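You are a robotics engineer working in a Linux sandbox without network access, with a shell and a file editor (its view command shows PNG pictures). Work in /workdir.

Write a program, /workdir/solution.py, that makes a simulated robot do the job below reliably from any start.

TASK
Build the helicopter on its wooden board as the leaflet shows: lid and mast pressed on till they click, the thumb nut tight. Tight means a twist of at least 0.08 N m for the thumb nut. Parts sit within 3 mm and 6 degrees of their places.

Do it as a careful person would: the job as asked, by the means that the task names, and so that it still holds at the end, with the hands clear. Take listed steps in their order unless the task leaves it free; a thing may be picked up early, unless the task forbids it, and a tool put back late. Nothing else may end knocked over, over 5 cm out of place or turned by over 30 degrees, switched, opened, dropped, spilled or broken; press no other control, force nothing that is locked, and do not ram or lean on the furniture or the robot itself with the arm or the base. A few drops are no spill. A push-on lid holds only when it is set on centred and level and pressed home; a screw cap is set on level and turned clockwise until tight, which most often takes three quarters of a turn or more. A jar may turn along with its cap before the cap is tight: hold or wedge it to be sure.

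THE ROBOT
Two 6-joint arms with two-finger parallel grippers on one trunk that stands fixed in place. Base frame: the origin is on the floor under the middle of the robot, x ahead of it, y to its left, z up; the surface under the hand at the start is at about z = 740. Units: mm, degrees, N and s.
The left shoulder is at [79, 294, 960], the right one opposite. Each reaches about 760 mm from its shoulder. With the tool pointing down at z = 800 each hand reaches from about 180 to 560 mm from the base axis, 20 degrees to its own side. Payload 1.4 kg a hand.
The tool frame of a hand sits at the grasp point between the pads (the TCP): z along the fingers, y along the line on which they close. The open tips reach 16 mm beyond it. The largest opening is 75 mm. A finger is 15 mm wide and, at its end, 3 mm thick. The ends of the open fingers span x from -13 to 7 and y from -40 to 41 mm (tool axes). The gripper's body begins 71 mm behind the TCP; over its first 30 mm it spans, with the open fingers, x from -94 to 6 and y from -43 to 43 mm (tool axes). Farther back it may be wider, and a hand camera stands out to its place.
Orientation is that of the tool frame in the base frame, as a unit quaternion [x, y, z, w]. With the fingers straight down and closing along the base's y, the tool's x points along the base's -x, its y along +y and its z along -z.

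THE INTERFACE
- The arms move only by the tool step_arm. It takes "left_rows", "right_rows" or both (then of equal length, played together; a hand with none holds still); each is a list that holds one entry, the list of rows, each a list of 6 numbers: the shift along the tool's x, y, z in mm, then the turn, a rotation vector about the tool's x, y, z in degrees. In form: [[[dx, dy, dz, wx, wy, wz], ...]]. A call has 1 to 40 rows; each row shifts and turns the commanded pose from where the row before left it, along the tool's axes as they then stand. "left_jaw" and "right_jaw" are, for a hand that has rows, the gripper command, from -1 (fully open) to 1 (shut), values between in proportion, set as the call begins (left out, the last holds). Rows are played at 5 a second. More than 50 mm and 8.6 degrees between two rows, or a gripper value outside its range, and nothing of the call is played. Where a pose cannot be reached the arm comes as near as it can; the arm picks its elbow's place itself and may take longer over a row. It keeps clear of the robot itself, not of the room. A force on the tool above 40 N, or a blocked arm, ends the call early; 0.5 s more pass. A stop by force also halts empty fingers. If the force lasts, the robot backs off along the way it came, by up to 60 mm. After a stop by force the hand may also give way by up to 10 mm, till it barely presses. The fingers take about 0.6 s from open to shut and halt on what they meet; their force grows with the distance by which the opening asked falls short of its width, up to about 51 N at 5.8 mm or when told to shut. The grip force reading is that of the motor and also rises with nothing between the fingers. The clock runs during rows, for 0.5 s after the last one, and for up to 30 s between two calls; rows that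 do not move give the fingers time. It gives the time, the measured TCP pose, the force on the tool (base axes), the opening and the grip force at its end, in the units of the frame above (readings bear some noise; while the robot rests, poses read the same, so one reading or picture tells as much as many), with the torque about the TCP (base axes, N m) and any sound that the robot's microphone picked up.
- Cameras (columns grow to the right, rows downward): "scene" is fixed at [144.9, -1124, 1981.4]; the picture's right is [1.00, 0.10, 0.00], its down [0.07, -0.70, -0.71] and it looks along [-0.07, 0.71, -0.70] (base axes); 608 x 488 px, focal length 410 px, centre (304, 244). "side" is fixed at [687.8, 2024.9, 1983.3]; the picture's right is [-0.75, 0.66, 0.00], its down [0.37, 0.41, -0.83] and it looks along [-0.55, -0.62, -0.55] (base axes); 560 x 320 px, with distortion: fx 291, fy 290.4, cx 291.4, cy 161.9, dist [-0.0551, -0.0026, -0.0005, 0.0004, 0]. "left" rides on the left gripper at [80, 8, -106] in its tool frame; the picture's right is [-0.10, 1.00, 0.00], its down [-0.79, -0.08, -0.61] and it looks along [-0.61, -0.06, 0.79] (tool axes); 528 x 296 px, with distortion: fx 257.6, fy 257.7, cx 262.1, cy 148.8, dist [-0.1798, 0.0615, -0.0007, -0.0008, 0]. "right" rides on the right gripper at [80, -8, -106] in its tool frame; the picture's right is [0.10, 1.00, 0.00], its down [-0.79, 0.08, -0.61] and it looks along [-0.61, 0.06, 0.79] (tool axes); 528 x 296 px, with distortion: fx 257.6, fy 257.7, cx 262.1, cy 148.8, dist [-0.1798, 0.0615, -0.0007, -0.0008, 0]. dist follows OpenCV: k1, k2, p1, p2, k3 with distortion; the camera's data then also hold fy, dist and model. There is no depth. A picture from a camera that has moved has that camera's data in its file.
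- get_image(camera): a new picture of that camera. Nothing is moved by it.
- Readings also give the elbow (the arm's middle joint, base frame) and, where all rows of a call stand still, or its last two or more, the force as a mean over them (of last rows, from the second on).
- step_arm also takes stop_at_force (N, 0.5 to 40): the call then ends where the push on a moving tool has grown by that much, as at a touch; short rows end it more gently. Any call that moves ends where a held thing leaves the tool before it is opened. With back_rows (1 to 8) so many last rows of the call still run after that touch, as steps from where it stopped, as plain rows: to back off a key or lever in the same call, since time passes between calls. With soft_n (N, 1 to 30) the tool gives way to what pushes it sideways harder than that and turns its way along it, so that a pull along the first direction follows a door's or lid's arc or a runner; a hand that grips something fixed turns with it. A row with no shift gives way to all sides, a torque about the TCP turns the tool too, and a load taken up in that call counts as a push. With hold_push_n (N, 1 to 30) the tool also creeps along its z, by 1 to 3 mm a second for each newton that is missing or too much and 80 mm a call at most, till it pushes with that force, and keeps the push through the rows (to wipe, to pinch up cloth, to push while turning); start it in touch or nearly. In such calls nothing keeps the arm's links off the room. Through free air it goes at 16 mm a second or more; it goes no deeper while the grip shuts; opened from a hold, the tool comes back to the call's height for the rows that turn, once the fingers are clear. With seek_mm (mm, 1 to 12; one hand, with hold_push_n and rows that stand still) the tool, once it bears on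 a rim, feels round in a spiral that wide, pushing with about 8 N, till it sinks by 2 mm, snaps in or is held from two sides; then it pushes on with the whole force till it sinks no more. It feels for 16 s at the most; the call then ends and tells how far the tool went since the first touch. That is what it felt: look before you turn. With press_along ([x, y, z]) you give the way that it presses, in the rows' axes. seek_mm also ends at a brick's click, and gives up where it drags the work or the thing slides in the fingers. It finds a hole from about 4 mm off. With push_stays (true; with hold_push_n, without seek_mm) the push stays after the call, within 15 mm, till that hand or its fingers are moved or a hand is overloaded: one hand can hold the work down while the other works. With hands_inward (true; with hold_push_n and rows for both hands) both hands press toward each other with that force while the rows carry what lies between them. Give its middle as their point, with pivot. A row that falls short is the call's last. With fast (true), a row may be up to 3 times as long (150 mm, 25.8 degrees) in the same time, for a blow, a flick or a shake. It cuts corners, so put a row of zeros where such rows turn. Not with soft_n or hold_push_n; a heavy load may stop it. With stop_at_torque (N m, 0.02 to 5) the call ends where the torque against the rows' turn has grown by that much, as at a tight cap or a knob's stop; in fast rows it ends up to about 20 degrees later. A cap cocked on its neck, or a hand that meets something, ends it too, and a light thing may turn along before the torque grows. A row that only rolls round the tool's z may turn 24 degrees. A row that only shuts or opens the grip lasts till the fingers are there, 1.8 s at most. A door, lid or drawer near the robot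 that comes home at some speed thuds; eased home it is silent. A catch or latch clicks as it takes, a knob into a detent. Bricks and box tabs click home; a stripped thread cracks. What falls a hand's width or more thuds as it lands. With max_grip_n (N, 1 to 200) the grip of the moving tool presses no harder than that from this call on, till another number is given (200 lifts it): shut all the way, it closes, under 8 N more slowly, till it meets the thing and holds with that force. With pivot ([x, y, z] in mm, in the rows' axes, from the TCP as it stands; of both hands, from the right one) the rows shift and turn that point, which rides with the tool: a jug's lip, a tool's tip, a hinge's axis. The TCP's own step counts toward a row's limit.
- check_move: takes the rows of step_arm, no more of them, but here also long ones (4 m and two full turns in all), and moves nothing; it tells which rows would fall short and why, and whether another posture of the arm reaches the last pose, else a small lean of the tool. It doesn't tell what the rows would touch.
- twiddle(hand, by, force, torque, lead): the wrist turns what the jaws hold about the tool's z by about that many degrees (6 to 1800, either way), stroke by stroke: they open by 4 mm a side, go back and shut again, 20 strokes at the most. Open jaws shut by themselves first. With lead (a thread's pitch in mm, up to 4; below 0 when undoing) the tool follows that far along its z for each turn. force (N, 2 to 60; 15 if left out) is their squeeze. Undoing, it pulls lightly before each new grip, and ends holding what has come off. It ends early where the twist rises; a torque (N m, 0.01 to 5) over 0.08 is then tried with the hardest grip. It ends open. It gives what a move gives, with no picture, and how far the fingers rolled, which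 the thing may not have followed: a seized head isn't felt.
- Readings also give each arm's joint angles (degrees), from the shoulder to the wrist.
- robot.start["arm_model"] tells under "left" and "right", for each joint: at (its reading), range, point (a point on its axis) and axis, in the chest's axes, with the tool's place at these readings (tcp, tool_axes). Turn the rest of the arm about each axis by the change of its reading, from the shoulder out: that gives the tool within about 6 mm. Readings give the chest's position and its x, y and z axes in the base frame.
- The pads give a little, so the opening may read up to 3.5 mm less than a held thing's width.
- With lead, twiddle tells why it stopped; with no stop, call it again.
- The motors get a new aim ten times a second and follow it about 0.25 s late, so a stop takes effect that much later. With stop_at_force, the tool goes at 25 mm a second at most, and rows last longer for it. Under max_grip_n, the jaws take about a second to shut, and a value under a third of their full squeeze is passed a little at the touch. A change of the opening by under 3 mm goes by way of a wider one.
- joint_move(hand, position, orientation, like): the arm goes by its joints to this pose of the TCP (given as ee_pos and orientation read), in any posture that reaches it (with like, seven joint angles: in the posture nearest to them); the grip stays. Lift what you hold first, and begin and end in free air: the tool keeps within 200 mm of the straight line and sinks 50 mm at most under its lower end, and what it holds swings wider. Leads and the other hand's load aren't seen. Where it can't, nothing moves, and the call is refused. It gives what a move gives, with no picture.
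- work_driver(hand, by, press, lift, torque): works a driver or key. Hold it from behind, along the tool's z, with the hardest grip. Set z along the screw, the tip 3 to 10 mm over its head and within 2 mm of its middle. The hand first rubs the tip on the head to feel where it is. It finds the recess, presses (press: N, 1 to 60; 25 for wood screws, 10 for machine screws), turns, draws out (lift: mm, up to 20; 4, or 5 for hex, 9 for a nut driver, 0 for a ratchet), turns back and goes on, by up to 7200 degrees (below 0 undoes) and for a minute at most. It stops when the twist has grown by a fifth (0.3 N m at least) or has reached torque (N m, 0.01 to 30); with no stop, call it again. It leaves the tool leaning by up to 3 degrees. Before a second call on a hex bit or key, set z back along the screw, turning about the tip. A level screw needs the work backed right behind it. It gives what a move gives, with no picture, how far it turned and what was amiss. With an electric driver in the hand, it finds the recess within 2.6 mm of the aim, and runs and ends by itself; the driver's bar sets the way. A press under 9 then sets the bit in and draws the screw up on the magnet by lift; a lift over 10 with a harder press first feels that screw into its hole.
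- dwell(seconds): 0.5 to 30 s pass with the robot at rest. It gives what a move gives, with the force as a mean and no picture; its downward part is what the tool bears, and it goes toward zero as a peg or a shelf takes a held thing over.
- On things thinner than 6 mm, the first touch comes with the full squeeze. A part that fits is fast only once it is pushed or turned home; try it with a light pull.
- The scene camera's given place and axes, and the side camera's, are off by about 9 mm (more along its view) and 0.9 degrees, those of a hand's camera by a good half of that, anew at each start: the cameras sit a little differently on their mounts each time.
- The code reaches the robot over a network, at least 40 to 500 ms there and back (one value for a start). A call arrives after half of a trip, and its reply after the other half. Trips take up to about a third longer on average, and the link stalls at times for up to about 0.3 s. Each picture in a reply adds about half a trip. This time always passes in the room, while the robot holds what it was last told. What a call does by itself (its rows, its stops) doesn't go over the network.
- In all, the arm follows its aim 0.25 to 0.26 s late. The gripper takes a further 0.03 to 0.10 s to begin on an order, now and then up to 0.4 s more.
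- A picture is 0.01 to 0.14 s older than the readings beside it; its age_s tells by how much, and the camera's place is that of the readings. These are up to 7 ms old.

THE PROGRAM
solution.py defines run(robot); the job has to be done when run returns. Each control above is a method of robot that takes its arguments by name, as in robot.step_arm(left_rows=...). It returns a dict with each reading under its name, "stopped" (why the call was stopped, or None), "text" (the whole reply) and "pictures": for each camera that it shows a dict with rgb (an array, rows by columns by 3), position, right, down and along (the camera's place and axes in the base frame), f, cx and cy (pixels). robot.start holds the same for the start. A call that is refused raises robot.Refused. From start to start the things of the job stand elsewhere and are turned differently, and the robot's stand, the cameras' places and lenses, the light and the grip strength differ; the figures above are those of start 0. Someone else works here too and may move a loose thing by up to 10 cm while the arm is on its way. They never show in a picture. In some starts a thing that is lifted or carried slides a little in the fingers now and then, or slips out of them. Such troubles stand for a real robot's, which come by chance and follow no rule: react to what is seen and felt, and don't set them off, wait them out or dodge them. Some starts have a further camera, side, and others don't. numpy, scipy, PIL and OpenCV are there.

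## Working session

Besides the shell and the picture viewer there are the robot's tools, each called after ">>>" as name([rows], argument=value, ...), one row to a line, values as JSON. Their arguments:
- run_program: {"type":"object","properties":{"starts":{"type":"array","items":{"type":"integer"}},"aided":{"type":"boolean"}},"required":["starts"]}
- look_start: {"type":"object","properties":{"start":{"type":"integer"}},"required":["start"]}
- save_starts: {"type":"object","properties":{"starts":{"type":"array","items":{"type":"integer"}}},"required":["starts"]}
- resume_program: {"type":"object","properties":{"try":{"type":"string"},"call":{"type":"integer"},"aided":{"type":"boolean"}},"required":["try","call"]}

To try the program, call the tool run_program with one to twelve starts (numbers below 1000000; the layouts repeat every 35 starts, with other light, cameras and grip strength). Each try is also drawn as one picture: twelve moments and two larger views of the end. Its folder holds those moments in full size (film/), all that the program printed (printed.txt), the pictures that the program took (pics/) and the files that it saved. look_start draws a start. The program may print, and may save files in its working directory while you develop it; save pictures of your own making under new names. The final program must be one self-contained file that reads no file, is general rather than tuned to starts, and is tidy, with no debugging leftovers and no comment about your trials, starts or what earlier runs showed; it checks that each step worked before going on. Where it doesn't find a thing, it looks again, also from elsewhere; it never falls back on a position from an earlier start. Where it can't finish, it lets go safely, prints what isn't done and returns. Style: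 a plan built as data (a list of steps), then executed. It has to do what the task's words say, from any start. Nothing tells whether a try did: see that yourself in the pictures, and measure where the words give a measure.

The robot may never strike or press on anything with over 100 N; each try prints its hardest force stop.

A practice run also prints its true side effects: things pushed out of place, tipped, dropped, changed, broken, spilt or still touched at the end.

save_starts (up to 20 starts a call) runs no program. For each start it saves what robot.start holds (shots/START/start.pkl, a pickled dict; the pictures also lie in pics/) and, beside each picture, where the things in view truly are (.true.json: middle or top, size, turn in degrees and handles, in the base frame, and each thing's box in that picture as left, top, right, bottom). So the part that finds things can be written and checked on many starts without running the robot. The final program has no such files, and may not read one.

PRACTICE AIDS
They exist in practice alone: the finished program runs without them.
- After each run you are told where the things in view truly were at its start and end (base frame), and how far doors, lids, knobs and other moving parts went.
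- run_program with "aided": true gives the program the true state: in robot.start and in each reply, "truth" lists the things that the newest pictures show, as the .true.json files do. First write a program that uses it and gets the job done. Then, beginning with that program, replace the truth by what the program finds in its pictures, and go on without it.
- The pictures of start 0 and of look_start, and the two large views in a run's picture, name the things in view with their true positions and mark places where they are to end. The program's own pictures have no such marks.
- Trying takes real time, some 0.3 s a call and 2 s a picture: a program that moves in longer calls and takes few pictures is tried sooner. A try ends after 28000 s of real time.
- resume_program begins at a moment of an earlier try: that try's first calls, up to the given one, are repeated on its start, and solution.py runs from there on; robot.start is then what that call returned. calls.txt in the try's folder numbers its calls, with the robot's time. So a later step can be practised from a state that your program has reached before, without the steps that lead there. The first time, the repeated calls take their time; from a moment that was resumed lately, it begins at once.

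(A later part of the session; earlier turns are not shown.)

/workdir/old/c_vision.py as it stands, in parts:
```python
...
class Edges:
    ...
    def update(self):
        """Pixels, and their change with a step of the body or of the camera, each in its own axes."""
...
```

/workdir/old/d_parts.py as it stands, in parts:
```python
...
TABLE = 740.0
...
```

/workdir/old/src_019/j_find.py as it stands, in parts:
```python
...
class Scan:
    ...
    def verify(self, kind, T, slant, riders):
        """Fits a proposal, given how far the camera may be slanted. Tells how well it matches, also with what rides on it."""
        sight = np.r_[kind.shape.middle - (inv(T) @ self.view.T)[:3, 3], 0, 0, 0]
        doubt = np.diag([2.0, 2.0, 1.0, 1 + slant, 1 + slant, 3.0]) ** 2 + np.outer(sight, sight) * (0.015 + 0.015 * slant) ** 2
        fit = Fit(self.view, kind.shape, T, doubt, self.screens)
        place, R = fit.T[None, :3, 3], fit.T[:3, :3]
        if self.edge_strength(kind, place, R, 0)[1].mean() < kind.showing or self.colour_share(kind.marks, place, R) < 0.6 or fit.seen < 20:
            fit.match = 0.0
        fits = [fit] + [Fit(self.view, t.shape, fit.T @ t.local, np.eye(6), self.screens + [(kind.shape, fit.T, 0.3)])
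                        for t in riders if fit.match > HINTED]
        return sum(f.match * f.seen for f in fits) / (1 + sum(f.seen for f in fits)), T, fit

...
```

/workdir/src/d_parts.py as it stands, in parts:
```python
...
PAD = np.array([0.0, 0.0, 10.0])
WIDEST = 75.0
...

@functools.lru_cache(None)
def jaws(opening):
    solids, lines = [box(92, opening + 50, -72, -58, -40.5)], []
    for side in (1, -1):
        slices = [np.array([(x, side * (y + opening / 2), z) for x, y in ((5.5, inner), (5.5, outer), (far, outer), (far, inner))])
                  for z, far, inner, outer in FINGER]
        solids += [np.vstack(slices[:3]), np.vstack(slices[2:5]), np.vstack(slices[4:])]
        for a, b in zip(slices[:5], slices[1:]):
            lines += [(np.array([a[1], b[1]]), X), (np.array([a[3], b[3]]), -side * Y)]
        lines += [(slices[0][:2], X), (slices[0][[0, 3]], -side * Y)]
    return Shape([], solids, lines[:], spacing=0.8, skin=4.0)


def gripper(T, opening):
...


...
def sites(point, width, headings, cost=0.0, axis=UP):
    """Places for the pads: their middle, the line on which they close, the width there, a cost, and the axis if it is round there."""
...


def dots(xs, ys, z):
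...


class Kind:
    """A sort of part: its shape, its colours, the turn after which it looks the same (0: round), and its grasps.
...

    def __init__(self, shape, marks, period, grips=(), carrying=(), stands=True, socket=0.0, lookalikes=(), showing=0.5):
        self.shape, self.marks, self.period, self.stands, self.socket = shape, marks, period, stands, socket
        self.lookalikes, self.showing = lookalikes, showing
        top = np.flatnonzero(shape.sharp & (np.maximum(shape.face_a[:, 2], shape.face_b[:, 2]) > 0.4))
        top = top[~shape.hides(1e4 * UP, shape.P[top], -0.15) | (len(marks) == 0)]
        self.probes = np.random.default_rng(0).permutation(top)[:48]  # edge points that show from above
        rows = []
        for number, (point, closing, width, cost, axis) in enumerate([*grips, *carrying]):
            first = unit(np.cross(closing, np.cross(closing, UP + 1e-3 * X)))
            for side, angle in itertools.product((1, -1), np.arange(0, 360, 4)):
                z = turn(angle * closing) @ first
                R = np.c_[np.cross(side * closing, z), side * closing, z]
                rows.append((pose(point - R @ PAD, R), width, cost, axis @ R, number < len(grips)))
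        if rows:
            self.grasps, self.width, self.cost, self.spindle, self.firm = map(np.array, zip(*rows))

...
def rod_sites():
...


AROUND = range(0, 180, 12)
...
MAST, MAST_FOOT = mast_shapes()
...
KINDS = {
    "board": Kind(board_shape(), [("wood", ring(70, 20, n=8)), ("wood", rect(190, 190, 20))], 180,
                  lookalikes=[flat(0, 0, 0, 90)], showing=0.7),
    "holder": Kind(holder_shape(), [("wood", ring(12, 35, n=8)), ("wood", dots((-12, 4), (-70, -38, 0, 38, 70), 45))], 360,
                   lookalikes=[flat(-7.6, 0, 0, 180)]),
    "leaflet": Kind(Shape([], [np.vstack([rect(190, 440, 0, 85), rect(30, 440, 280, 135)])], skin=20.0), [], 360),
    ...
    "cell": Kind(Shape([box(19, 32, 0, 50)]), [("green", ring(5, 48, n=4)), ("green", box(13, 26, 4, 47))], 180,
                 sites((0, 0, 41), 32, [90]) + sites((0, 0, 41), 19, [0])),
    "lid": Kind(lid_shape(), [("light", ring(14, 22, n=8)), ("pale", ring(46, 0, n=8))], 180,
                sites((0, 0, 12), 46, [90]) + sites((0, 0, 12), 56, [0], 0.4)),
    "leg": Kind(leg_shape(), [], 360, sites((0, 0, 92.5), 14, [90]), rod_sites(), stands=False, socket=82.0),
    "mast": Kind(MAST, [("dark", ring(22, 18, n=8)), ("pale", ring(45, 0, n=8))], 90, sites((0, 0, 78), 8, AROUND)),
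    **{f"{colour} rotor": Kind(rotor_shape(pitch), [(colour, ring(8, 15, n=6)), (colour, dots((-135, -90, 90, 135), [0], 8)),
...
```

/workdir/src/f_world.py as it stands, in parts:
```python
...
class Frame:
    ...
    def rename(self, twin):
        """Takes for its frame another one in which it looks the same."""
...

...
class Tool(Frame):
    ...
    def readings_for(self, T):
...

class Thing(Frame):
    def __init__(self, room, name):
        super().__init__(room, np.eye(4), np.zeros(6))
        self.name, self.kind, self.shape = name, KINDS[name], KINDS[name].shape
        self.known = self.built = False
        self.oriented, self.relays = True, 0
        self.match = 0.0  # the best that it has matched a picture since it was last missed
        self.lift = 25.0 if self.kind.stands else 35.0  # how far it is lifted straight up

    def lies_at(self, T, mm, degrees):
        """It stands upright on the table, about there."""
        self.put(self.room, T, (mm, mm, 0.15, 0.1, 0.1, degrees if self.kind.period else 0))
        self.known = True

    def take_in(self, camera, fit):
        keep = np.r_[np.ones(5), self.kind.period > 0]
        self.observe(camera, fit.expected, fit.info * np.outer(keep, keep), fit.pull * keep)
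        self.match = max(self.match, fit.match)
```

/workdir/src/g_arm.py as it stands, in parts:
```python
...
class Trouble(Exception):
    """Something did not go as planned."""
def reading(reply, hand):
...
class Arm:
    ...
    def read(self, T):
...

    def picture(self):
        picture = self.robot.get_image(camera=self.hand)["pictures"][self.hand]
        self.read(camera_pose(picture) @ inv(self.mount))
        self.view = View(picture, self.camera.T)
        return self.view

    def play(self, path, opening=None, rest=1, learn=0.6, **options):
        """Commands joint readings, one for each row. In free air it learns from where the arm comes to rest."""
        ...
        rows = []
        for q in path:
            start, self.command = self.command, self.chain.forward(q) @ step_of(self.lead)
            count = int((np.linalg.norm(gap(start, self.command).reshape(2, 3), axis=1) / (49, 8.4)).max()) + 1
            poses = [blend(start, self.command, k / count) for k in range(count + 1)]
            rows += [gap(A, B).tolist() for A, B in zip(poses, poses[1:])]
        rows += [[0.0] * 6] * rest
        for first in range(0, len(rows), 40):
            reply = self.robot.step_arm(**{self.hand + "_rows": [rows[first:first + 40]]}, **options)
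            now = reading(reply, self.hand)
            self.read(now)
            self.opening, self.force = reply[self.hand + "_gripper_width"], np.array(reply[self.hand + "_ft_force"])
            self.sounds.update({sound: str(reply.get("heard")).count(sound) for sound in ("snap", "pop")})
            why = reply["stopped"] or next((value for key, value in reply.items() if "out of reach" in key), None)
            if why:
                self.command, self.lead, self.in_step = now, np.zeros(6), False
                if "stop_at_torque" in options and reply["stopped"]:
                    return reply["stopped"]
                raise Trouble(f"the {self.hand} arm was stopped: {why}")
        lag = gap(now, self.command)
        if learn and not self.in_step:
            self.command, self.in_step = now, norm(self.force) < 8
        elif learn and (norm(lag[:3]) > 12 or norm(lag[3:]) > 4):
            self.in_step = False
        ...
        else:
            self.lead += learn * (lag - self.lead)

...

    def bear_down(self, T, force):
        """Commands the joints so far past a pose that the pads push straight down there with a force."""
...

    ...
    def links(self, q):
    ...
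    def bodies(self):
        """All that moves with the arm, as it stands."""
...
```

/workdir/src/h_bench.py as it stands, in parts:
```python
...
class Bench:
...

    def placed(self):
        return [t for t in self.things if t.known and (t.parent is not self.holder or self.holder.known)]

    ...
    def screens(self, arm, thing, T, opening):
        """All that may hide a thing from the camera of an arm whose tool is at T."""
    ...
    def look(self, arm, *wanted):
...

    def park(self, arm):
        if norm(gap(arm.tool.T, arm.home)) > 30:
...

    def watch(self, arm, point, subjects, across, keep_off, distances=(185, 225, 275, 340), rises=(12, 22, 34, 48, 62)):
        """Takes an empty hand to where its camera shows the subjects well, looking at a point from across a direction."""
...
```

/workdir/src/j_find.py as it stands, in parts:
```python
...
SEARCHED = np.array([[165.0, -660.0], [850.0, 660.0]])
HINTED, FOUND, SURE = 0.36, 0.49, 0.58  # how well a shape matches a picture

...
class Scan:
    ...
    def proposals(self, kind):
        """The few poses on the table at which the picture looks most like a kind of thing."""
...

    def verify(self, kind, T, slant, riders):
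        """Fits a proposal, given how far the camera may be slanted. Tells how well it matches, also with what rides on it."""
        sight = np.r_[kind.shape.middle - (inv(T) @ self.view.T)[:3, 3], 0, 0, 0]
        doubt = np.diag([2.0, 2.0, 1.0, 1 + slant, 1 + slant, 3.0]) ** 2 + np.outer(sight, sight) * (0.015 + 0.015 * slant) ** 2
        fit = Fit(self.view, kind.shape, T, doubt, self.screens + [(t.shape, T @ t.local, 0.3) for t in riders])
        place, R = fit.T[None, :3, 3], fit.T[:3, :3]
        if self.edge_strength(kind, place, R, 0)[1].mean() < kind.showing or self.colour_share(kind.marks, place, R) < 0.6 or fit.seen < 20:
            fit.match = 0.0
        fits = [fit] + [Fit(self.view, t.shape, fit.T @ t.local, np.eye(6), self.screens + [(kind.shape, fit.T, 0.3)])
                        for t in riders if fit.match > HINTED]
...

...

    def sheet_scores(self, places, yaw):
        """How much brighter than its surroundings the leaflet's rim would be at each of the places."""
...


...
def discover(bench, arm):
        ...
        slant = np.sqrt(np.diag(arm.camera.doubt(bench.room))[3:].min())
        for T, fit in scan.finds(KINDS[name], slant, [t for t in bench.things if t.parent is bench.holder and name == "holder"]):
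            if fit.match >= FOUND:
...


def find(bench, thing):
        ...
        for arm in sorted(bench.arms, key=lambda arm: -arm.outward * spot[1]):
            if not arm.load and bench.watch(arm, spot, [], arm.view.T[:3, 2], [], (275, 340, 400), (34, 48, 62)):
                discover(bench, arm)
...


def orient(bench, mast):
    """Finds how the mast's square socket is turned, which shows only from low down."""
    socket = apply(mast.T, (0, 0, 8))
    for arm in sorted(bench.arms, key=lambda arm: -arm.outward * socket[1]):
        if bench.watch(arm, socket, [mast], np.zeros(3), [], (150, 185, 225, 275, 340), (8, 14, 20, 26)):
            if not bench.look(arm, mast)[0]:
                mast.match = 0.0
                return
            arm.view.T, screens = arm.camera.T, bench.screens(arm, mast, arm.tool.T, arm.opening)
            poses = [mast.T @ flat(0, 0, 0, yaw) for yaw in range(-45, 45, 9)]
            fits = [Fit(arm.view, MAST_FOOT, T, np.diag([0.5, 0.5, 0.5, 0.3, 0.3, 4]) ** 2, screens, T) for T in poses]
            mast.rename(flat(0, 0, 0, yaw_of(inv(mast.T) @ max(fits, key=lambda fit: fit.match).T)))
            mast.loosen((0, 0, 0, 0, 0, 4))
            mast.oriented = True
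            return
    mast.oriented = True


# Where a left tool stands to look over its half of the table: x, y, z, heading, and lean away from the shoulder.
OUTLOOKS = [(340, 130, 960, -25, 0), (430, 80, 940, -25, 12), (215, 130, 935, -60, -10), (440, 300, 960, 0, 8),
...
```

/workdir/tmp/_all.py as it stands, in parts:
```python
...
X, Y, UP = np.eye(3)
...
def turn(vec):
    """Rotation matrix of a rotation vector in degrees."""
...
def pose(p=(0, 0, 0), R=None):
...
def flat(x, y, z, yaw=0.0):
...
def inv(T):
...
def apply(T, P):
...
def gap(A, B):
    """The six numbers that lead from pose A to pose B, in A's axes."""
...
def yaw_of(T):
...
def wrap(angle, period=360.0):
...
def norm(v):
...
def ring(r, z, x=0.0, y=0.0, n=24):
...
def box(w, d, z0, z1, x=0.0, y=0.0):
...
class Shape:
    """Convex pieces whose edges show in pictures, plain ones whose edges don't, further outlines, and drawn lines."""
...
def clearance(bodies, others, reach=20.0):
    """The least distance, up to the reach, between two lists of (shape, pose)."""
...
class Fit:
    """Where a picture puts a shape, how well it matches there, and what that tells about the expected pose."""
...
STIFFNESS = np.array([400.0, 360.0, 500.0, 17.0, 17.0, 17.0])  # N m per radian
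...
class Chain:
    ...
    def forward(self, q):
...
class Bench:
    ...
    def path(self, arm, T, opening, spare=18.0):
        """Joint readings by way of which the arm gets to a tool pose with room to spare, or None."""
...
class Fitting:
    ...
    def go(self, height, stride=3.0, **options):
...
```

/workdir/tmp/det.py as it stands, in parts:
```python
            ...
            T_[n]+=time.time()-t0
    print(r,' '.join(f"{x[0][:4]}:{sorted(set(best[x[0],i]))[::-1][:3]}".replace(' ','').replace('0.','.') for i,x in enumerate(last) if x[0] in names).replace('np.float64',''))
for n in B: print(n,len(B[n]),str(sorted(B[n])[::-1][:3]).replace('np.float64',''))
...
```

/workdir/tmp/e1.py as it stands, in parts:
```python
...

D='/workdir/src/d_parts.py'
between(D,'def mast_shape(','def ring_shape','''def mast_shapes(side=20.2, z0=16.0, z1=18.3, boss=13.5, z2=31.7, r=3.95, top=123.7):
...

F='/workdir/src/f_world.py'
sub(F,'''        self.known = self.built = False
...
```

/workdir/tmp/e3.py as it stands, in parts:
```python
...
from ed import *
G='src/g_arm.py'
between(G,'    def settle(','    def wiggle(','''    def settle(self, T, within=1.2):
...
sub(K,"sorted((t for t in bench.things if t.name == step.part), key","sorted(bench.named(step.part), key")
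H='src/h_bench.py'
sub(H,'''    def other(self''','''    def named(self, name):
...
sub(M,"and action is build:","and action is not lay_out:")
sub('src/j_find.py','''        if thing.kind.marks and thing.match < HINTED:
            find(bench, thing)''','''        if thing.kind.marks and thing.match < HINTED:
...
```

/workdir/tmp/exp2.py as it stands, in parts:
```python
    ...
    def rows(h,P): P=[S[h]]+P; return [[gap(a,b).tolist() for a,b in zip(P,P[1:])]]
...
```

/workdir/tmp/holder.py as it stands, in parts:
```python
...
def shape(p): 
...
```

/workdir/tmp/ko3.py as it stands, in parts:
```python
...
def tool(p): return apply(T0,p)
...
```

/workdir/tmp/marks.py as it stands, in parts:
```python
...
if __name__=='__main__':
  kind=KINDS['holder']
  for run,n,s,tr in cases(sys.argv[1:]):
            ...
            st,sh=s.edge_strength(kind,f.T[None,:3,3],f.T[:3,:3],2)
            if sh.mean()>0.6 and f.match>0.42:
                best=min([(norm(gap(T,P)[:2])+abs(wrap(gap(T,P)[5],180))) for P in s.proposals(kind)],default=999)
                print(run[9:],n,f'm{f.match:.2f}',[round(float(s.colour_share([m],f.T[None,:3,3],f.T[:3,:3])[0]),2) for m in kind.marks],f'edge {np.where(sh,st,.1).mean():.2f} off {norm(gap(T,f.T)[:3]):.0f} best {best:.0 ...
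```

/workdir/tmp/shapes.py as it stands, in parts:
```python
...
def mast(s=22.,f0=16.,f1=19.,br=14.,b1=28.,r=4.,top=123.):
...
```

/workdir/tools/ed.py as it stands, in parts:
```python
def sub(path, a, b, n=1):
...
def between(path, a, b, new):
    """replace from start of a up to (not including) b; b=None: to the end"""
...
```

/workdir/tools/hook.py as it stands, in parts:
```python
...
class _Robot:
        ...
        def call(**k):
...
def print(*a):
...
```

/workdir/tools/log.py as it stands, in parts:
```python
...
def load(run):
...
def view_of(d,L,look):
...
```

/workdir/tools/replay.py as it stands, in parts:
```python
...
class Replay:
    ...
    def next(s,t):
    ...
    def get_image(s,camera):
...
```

```bash
cd /workdir && export OMP_NUM_THREADS=1 OPENBLAS_NUM_THREADS=1 && python - <<'E'
import sys; sys.path.insert(0,'tools')
from ed import *
sub('src/d_parts.py','''[("wood", ring(12, 35, n=8)), ("wood", dots((-12, 4), (-70, -38, 0, 38, 70), 45))], 360,
                   lookalikes=[flat(-7.6, 0, 0, 180)]),''','''[("wood", ring(12, 35, n=8)), ("wood", dots((-12, 4), (-70, -38, 0, 38, 70), 45))], 360),''')
open('src/d_parts.py','a').write('''@functools.lru_cache(None)
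def rack(pegs):
    """The holder as it looks with legs on its pegs at these y."""
    holder, leg = KINDS["holder"], KINDS["leg"]
    solids = [s.points for s in holder.shape.solids[:2]] + [s.points + y * Y for y in pegs for s in leg.shape.solids]
    ends = [("dark", np.vstack([dots([0], pegs, 90), dots([89], pegs, 2)]))] if pegs else []
    return Kind(Shape(solids, skin=20.0), holder.marks + ends, 360)


''')
sub('src/j_find.py','''    def verify(self, kind, T, slant, riders):
        """Fits a proposal, given how far the camera may be slanted. Tells how well it matches, also with what rides on it."""''','''    def verify(self, kind, T, slant):
        """Fits a proposal, given how far the camera may be slanted."""''')
sub('src/j_find.py',''' self.screens + [(t.shape, T @ t.local, 0.3) for t in riders])
        place''',''' self.screens)
        place''')
between('src/j_find.py','        fits = [fit] + [Fit','    def sheet_scores','''        return T, fit

    def finds(self, kind, slant):
        """The proposals with their fits, the best first. Each is tried against the turned pose that looks almost the same."""
        tried = [max((self.verify(kind, T @ other, slant) for other in (np.eye(4), *kind.lookalikes)), key=lambda pair: pair[1].match)
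                 for T in self.proposals(kind)]
        return sorted((pair for pair in tried if pair[1].match > HINTED), key=lambda pair: -pair[1].match)

''')
sub('src/j_find.py','''        for T, fit in scan.finds(KINDS[name], slant, [t for t in bench.things if t.parent is bench.holder and name == "holder"]):''','''        pegs = tuple(round(t.local[1, 3], 1) for t in bench.things if t.parent is bench.holder)
        for T, fit in scan.finds(rack(pegs) if name == "holder" else KINDS[name], slant):''')
E
cat tools/ed.py; tail -c 700 src/d_parts.py | head -20; sed -i "s/kind=KINDS\['holder'\]/kind=rack(HOLDER_PEGS)/; s/if sh.mean()>0.6 and f.match>0.42:/if sh.mean()>0.5 and f.match>0.4:/; s/best {best:.0f}'/best {best:.0f} F {[(round(x.match,2),round(norm(gap(T,x.T)))) for _,x in s.finds(kind,1.5)][:2]}'/" tmp/marks.py;  python tmp/marks.py 018_start47 018_start35 018_start59 018_start38 018_start44 018_start64 018_start39 018_start37 | sed 's/np.float64//g; s/ | /\n/g'
```

```text
def sub(path, a, b, n=1):
    path='/workdir/'+path; s=open(path).read()
    assert a in s, (path,a)
    open(path,'w').write(s.replace(a,b) if n==0 else s.replace(a,b,n))
def between(path, a, b, new):
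    """replace from start of a up to (not including) b; b=None: to the end"""
    path='/workdir/'+path; s=open(path).read()
    i=s.index(a); j=len(s) if b is None else s.index(b,i+1)
    open(path,'w').write(s[:i]+new+s[j:])
 90, sites((0, 0, 15), 24, AROUND)),
    "nut": Kind(ring_shape(13.7, 14, 4.3), [("light", ring(9, 14, n=6)), ("dim", dots([0], [0], 13)), ("pale", ring(24, 0, n=8))], 0,
                sites((0, 0, 10.5), 28, AROUND), sites((0, 0, 14), 28, AROUND, 1.5)),
}


@functools.lru_cache(None)
def rack(pegs):
    """The holder as it looks with legs on its pegs at these y."""
    holder, leg = KINDS["holder"], KINDS["leg"]
    solids = [s.points for s in holder.shape.solids[:2]] + [s.points + y * Y for y in pegs for s in leg.shape.solids]
    ends = [("dark", np.vstack([dots([0], pegs, 90), dots([89], pegs, 2)]))] if pegs else []
    return Kind(Shape(solids, skin=20.0), holder.marks + ends, 360)


47 4 m0.59 [0.88, 0.82, 0.94] edge 0.49 off 10 best 14 F [((0.59), 11), ((0.39), 43)]
47 6 m0.58 [1.0, 0.9, 0.94] edge 0.52 off 3 best 4 F [((0.58), 4), ((0.44), 37)]
47 7 m0.54 [0.75, 0.9, 1.0] edge 0.52 off 6 best 4 F [((0.54), 6), ((0.39), 49)]
47 8 m0.56 [0.75, 0.7, 1.0] edge 0.57 off 4 best 8 F [((0.51), 4), ((0.49), 8)]
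35 8 m0.62 [0.88, 0.86, 1.0] edge 0.55 off 5 best 3 F [((0.6), 5), ((0.45), 36)]
35 10 m0.58 [0.75, 0.8, 1.0] edge 0.53 off 6 best 3 F [((0.56), 6), ((0.46), 14)]
59 4 m0.62 [0.55, 0.72, 0.89] edge 0.41 off 11 best 29 F [((0.42), 33)]
59 6 m0.60 [1.0, 0.86, 0.78] edge 0.55 off 23 best 26 F [((0.57), 23), ((0.43), 46)]
59 7 m0.60 [1.0, 0.9, 1.0] edge 0.56 off 9 best 11 F [((0.59), 9), ((0.49), 35)]
59 8 m0.61 [0.75, 0.9, 0.94] edge 0.57 off 8 best 6 F [((0.61), 8), ((0.41), 36)]
38 8 m0.68 [0.89, 0.86, 0.94] edge 0.48 off 13 best 18 F [((0.63), 15), ((0.49), 52)]
38 10 m0.64 [1.0, 0.9, 1.0] edge 0.56 off 12 best 9 F [((0.62), 13), ((0.44), 9)]
44 4 m0.66 [0.75, 0.8, 0.94] edge 0.62 off 15 best 15 F [((0.66), 15), ((0.47), 27)]
44 6 m0.69 [0.75, 0.8, 0.89] edge 0.59 off 4 best 10 F [((0.68), 5), ((0.55), 42)]
44 7 m0.66 [0.75, 0.9, 0.94] edge 0.60 off 6 best 7 F [((0.65), 6), ((0.48), 36)]
44 8 m0.70 [0.75, 0.6, 0.83] edge 0.57 off 6 best 15 F [((0.68), 7), ((0.41), 28)]
44 9 m0.63 [0.75, 0.86, 0.89] edge 0.31 off 5 best 16 F [((0.37), 22)]
44 13 m0.55 [0.78, 0.68, 0.83] edge 0.38 off 6 best 10 F [((0.55), 6)]
44 15 m0.60 [0.75, 0.86, 0.94] edge 0.48 off 6 best 7 F [((0.6), 6), ((0.45), 33)]
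44 16 m0.54 [0.78, 0.63, 0.72] edge 0.35 off 6 best 15 F [((0.52), 8)]
64 10 m0.67 [1.0, 0.8, 1.0] edge 0.61 off 5 best 6 F [((0.67), 6), ((0.44), 41)]
39 4 m0.64 [0.88, 0.9, 1.0] edge 0.58 off 9 best 10 F [((0.65), 10), ((0.37), 179)]
39 8 m0.68 [1.0, 0.9, 0.94] edge 0.55 off 4 best 9 F [((0.64), 5), ((0.5), 35)]
39 10 m0.66 [0.75, 0.8, 1.0] edge 0.65 off 4 best 4 F [((0.66), 4), ((0.49), 41)]
39 15 m0.62 [0.75, 0.71, 0.76] edge 0.41 off 5 best 10 F [((0.59), 5)]
37 4 m0.65 [1.0, 0.96, 0.94] edge 0.53 off 6 best 7 F [((0.67), 7), ((0.49), 38)]
37 6 m0.56 [0.55, 0.57, 0.54] edge 0.39 off 2 best 55 F []
37 7 m0.59 [0.88, 0.9, 1.0] edge 0.55 off 3 best 3 F [((0.59), 3), ((0.41), 37)]
37 8 m0.59 [1.0, 0.7, 0.78] edge 0.56 off 4 best 3 F [((0.59), 4)]
37 9 m0.56 [0.58, 0.62, 0.89] edge 0.37 off 5 best 16 F [((0.45), 23), ((0.38), 40)]
```

```bash
cd /workdir && export OMP_NUM_THREADS=1 OPENBLAS_NUM_THREADS=1 && python - <<'E'
import sys; sys.path.insert(0,'tools')
from ed import *
# ---- arm
sub('src/g_arm.py','''    def picture(self):
        picture = self.robot.get_image(camera=self.hand)["pictures"][self.hand]
''','''    def call(self, control, **arguments):
        """Calls one of the robot's controls, and counts the catches that are heard to snap in or pop open."""
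        try:
            reply = getattr(self.robot, control)(**arguments)
        except self.robot.Refused as refusal:
            self.command, self.in_step = self.chain.forward(self.q), False
            raise Trouble(f"a call was refused: {refusal}") from refusal
        self.sounds.update({sound: str(reply.get("heard")).count(sound) for sound in ("snap", "pop")})
        return reply

    def picture(self):
        picture = self.call("get_image", camera=self.hand)["pictures"][self.hand]
''')
between('src/g_arm.py','            reply = self.robot.step_arm','        lag = gap(now','''            reply = self.call("step_arm", **{self.hand + "_rows": [rows[first:first + 40]]}, **options)
            now = reading(reply, self.hand)
            self.read(now)
            self.opening, self.force = reply[self.hand + "_gripper_width"], np.array(reply[self.hand + "_ft_force"])
            short = next((value for key, value in reply.items() if "out of reach" in key), None)
            if short or reply["stopped"] or "seek_mm" in options:
                self.command, self.lead, self.in_step = now, np.zeros(6), False
                if short or not options.keys() & {"seek_mm", "stop_at_torque"}:
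                    raise Trouble(f"the {self.hand} arm was stopped: {short or reply['stopped']}")
                return reply["stopped"]
''')
between('src/g_arm.py','    def bear_down','    def jaws','''    def bear_down(self, force, *poses):
        """Commands the joints so far past each of the poses that the pads push straight down there with a force."""
        torques = self.chain.torques(self.q, apply(self.tool.T, PAD), -force * UP)
        self.play([self.tool.readings_for(T) + np.degrees(torques / STIFFNESS) for T in poses], learn=0)

    def seek(self, width):
        """Feels round with the load, which stands on a rim, and pushes it lightly into the hole."""
        self.play([], rest=2, hold_push_n=3, seek_mm=width, press_along=(-self.tool.T[2, :3]).tolist())

''')
# ---- world
sub('src/f_world.py','''        self.known = self.built = False
        self.oriented, self.relays = True, 0
''','''        self.known = self.built = False
        self.guided = False  # whether it is in its guide, but not yet home
        self.oriented, self.relays, self.fittings = True, 0, 0
''')
sub('src/f_world.py','''        self.known = True

    def take_in(self, camera, fit):
        keep = np.r_[np.ones(5), self.kind.period > 0]
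''','''        self.known, self.guided = True, False

    def take_in(self, camera, fit):
        keep = np.r_[np.ones(5), self.kind.shows_turn]
''')
# ---- parts
sub('src/d_parts.py','''    def __init__(self, shape, marks, period, grips=(), carrying=(), stands=True, socket=0.0, lookalikes=(), showing=0.5):
        self.shape, self.marks, self.period, self.stands, self.socket = shape, marks, period, stands, socket
        self.lookalikes, self.showing = lookalikes, showing
''','''    def __init__(self, shape, marks, period, grips=(), carrying=(), lying=(), socket=0.0, lookalikes=(), showing=0.5, shows_turn=True):
        self.shape, self.marks, self.period, self.socket = shape, marks, period, socket
        self.stands, self.rests = not lying, [pose(-(shape.corners @ R[2]).min() * UP, R) for R in lying or [np.eye(3)]]
        self.lookalikes, self.showing, self.shows_turn = lookalikes, showing, shows_turn and period > 0
''')
sub('src/d_parts.py','''rod_sites(), stands=False, socket=82.0),''','''rod_sites(),
                lying=[turn((roll, 0, 0)) @ turn((0, -45, 0)) for roll in range(-90, 91, 45)], socket=82.0),''')
sub('src/d_parts.py','''90, sites((0, 0, 78), 8, AROUND)),''','''90, sites((0, 0, 78), 8, AROUND), shows_turn=False),''')
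sub('src/d_parts.py','''sites((0, 0, 41), 32, [90]) + sites((0, 0, 41), 19, [0])),''','''sites((0, 0, 41), 32, [90]) + sites((0, 0, 41), 19, [0]), sites((0, 10, 45), 19, [0], 3) + sites((0, -10, 45), 19, [0], 3)),''')
# ---- bench
sub('src/h_bench.py','''    def placed(self):''','''    def carrier(self, thing):
        """The holder for a leg that hangs on it, else the thing itself."""
        return self.holder if thing.parent is self.holder else thing

    def placed(self):''')
sub('src/h_bench.py','''    def park(self, arm):''','''    def make_way(self, arm, T):
        """Parks an empty arm if it is close to where the other one is to go."""
        other = self.other(arm)
        if not arm.load and clearance(arm.bodies(), gripper(T, WIDEST) + other.links(other.tool.readings_for(T)), 45) < 45:
            self.park(arm)

    def park(self, arm):''')
# ---- find
sub('src/j_find.py','''HINTED, FOUND''','''CLUTTER = (Shape([], [box(1000, 1600, 0, 125, 660)], skin=50.0), pose(TABLE * UP))  # where things not yet found may stand
HINTED, FOUND''')
sub('src/j_find.py','''arm.view.T[:3, 2], [], (275, 340, 400), (34, 48, 62))''','''arm.view.T[:3, 2], [CLUTTER], (275, 340, 400, 470), (34, 48, 62))''')
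between('src/j_find.py','def orient','# Where a left tool','''def orient(bench, mast):
    """Finds how the mast's square socket is turned, which shows only from low down, and best from nearly in front of a side."""
    socket, across = apply(mast.T, (0, 0, 8)), np.zeros(3)
    for doubt in (None, 5):
        arm = next((arm for arm in sorted(bench.arms, key=lambda arm: -arm.outward * socket[1])
                    if bench.watch(arm, socket, [mast], across, [], (150, 185, 225, 275, 340), (8, 14, 20, 26))), None)
        if arm is None:
            break
        if not bench.look(arm, mast)[0]:
            mast.match = 0.0
            return
        arm.view.T, screens = arm.camera.T, bench.screens(arm, mast, arm.tool.T, arm.opening)
        poses = [mast.T @ flat(0, 0, 0, yaw) for yaw in (range(-6, 7, 3) if doubt else range(-45, 45, 9))]
        fit = max((Fit(arm.view, MAST_FOOT, T, np.diag([0.5, 0.5, 0.5, 0.3, 0.3, 4]) ** 2, screens, T) for T in poses), key=lambda fit: fit.match)
        mast.rename(flat(0, 0, 0, yaw_of(inv(mast.T) @ fit.T)))
    mast.oriented = True


''')
E
python - <<'E'
import sys; sys.path.insert(0,'/workdir/tools')
from log import *
# how well does the socket's turn come out of the low views, by the angle to a side?
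for d in sorted(glob.glob('/workdir/runs/018*')+glob.glob('/workdir/runs/016*')+glob.glob('/workdir/runs/013*')):
    r=os.path.basename(d); d,L=load(r); tr={e['n']:e['truth'] for e in L if e['t']=='image'}
    for e in L:
        if e['t']=='look' and e['things'][5][2] and tr[e['n']] and e['things'][5][0]=='mast':
            t=[x for x in tr[e['n']] if x['name']=='rotor mast']; M=e['things'][5][1]; k=int(e['hand']=='right'); a=e['arms']; C=a[k][1]
            s=apply(M,(0,0,8))-C[:3,3]; rise=np.degrees(np.arcsin(-s[2]/norm(s)))
            if t and t[0]['centre'][2]<805 and rise<29 and norm(s)<330:
                v=view_of(d,L,e); scr=[(*g,1.5) for g in gripper(a[k][0],a[k][2])[:1]]+[(KINDS[n].shape,T,.3) for n,T,kn,_ in e['things'] if kn and n not in('mast','leaflet')]
                M=flat(*M[:3,3],t[0]['yaw'])
                f=max((Fit(v,MAST_FOOT,T,np.diag([.5,.5,.5,.3,.3,4])**2,scr,T) for T in [M@flat(0,0,0,y) for y in range(-45,45,9)]),key=lambda f:f.match)
                if f.seen>40 and f.match>.3:
                    C6=np.linalg.inv(f.info+np.diag(1/np.array([.5,.5,.5,.3,.3,30])**2))
                    print(r[:3],r[9:],e['call'],f"d{norm(s):.0f} r{rise:.0f} a{wrap(np.degrees(np.arctan2(s[1],s[0]))-t[0]['yaw'],90):.0f} m{f.match:.2f} n{f.seen} err{wrap(yaw_of(f.T)-t[0]['yaw'],90):+.1f} s{C6[5,5]**.5:.1f}",end=' | ')
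E
```

```text
016 13 427 d223 r13 a-21 m0.82 n47 err+0.9 s1.3 | 018 35 479 d227 r14 a-31 m0.83 n49 err+0.0 s1.3 | 018 39 509 d226 r14 a-22 m0.77 n47 err-0.0 s1.4 | 018 44 72 d299 r17 a-27 m0.65 n41 err-2.6 s1.8 | 018 44 76 d299 r17 a-26 m0.72 n42 err-1.4 s1.6 | 018 44 79 d299 r17 a-26 m0.67 n41 err-3.7 s1.9 | 018 44 88 d299 r17 a-26 m0.65 n43 err+0.1 s1.4 | 018 44 92 d299 r17 a-26 m0.72 n43 err+0.4 s1.5 | 018 59 454 d186 r15 a20 m0.70 n55 err+0.6 s1.3 | 018 64 436 d226 r8 a-38 m0.73 n56 err-0.2 s2.7 | 
```

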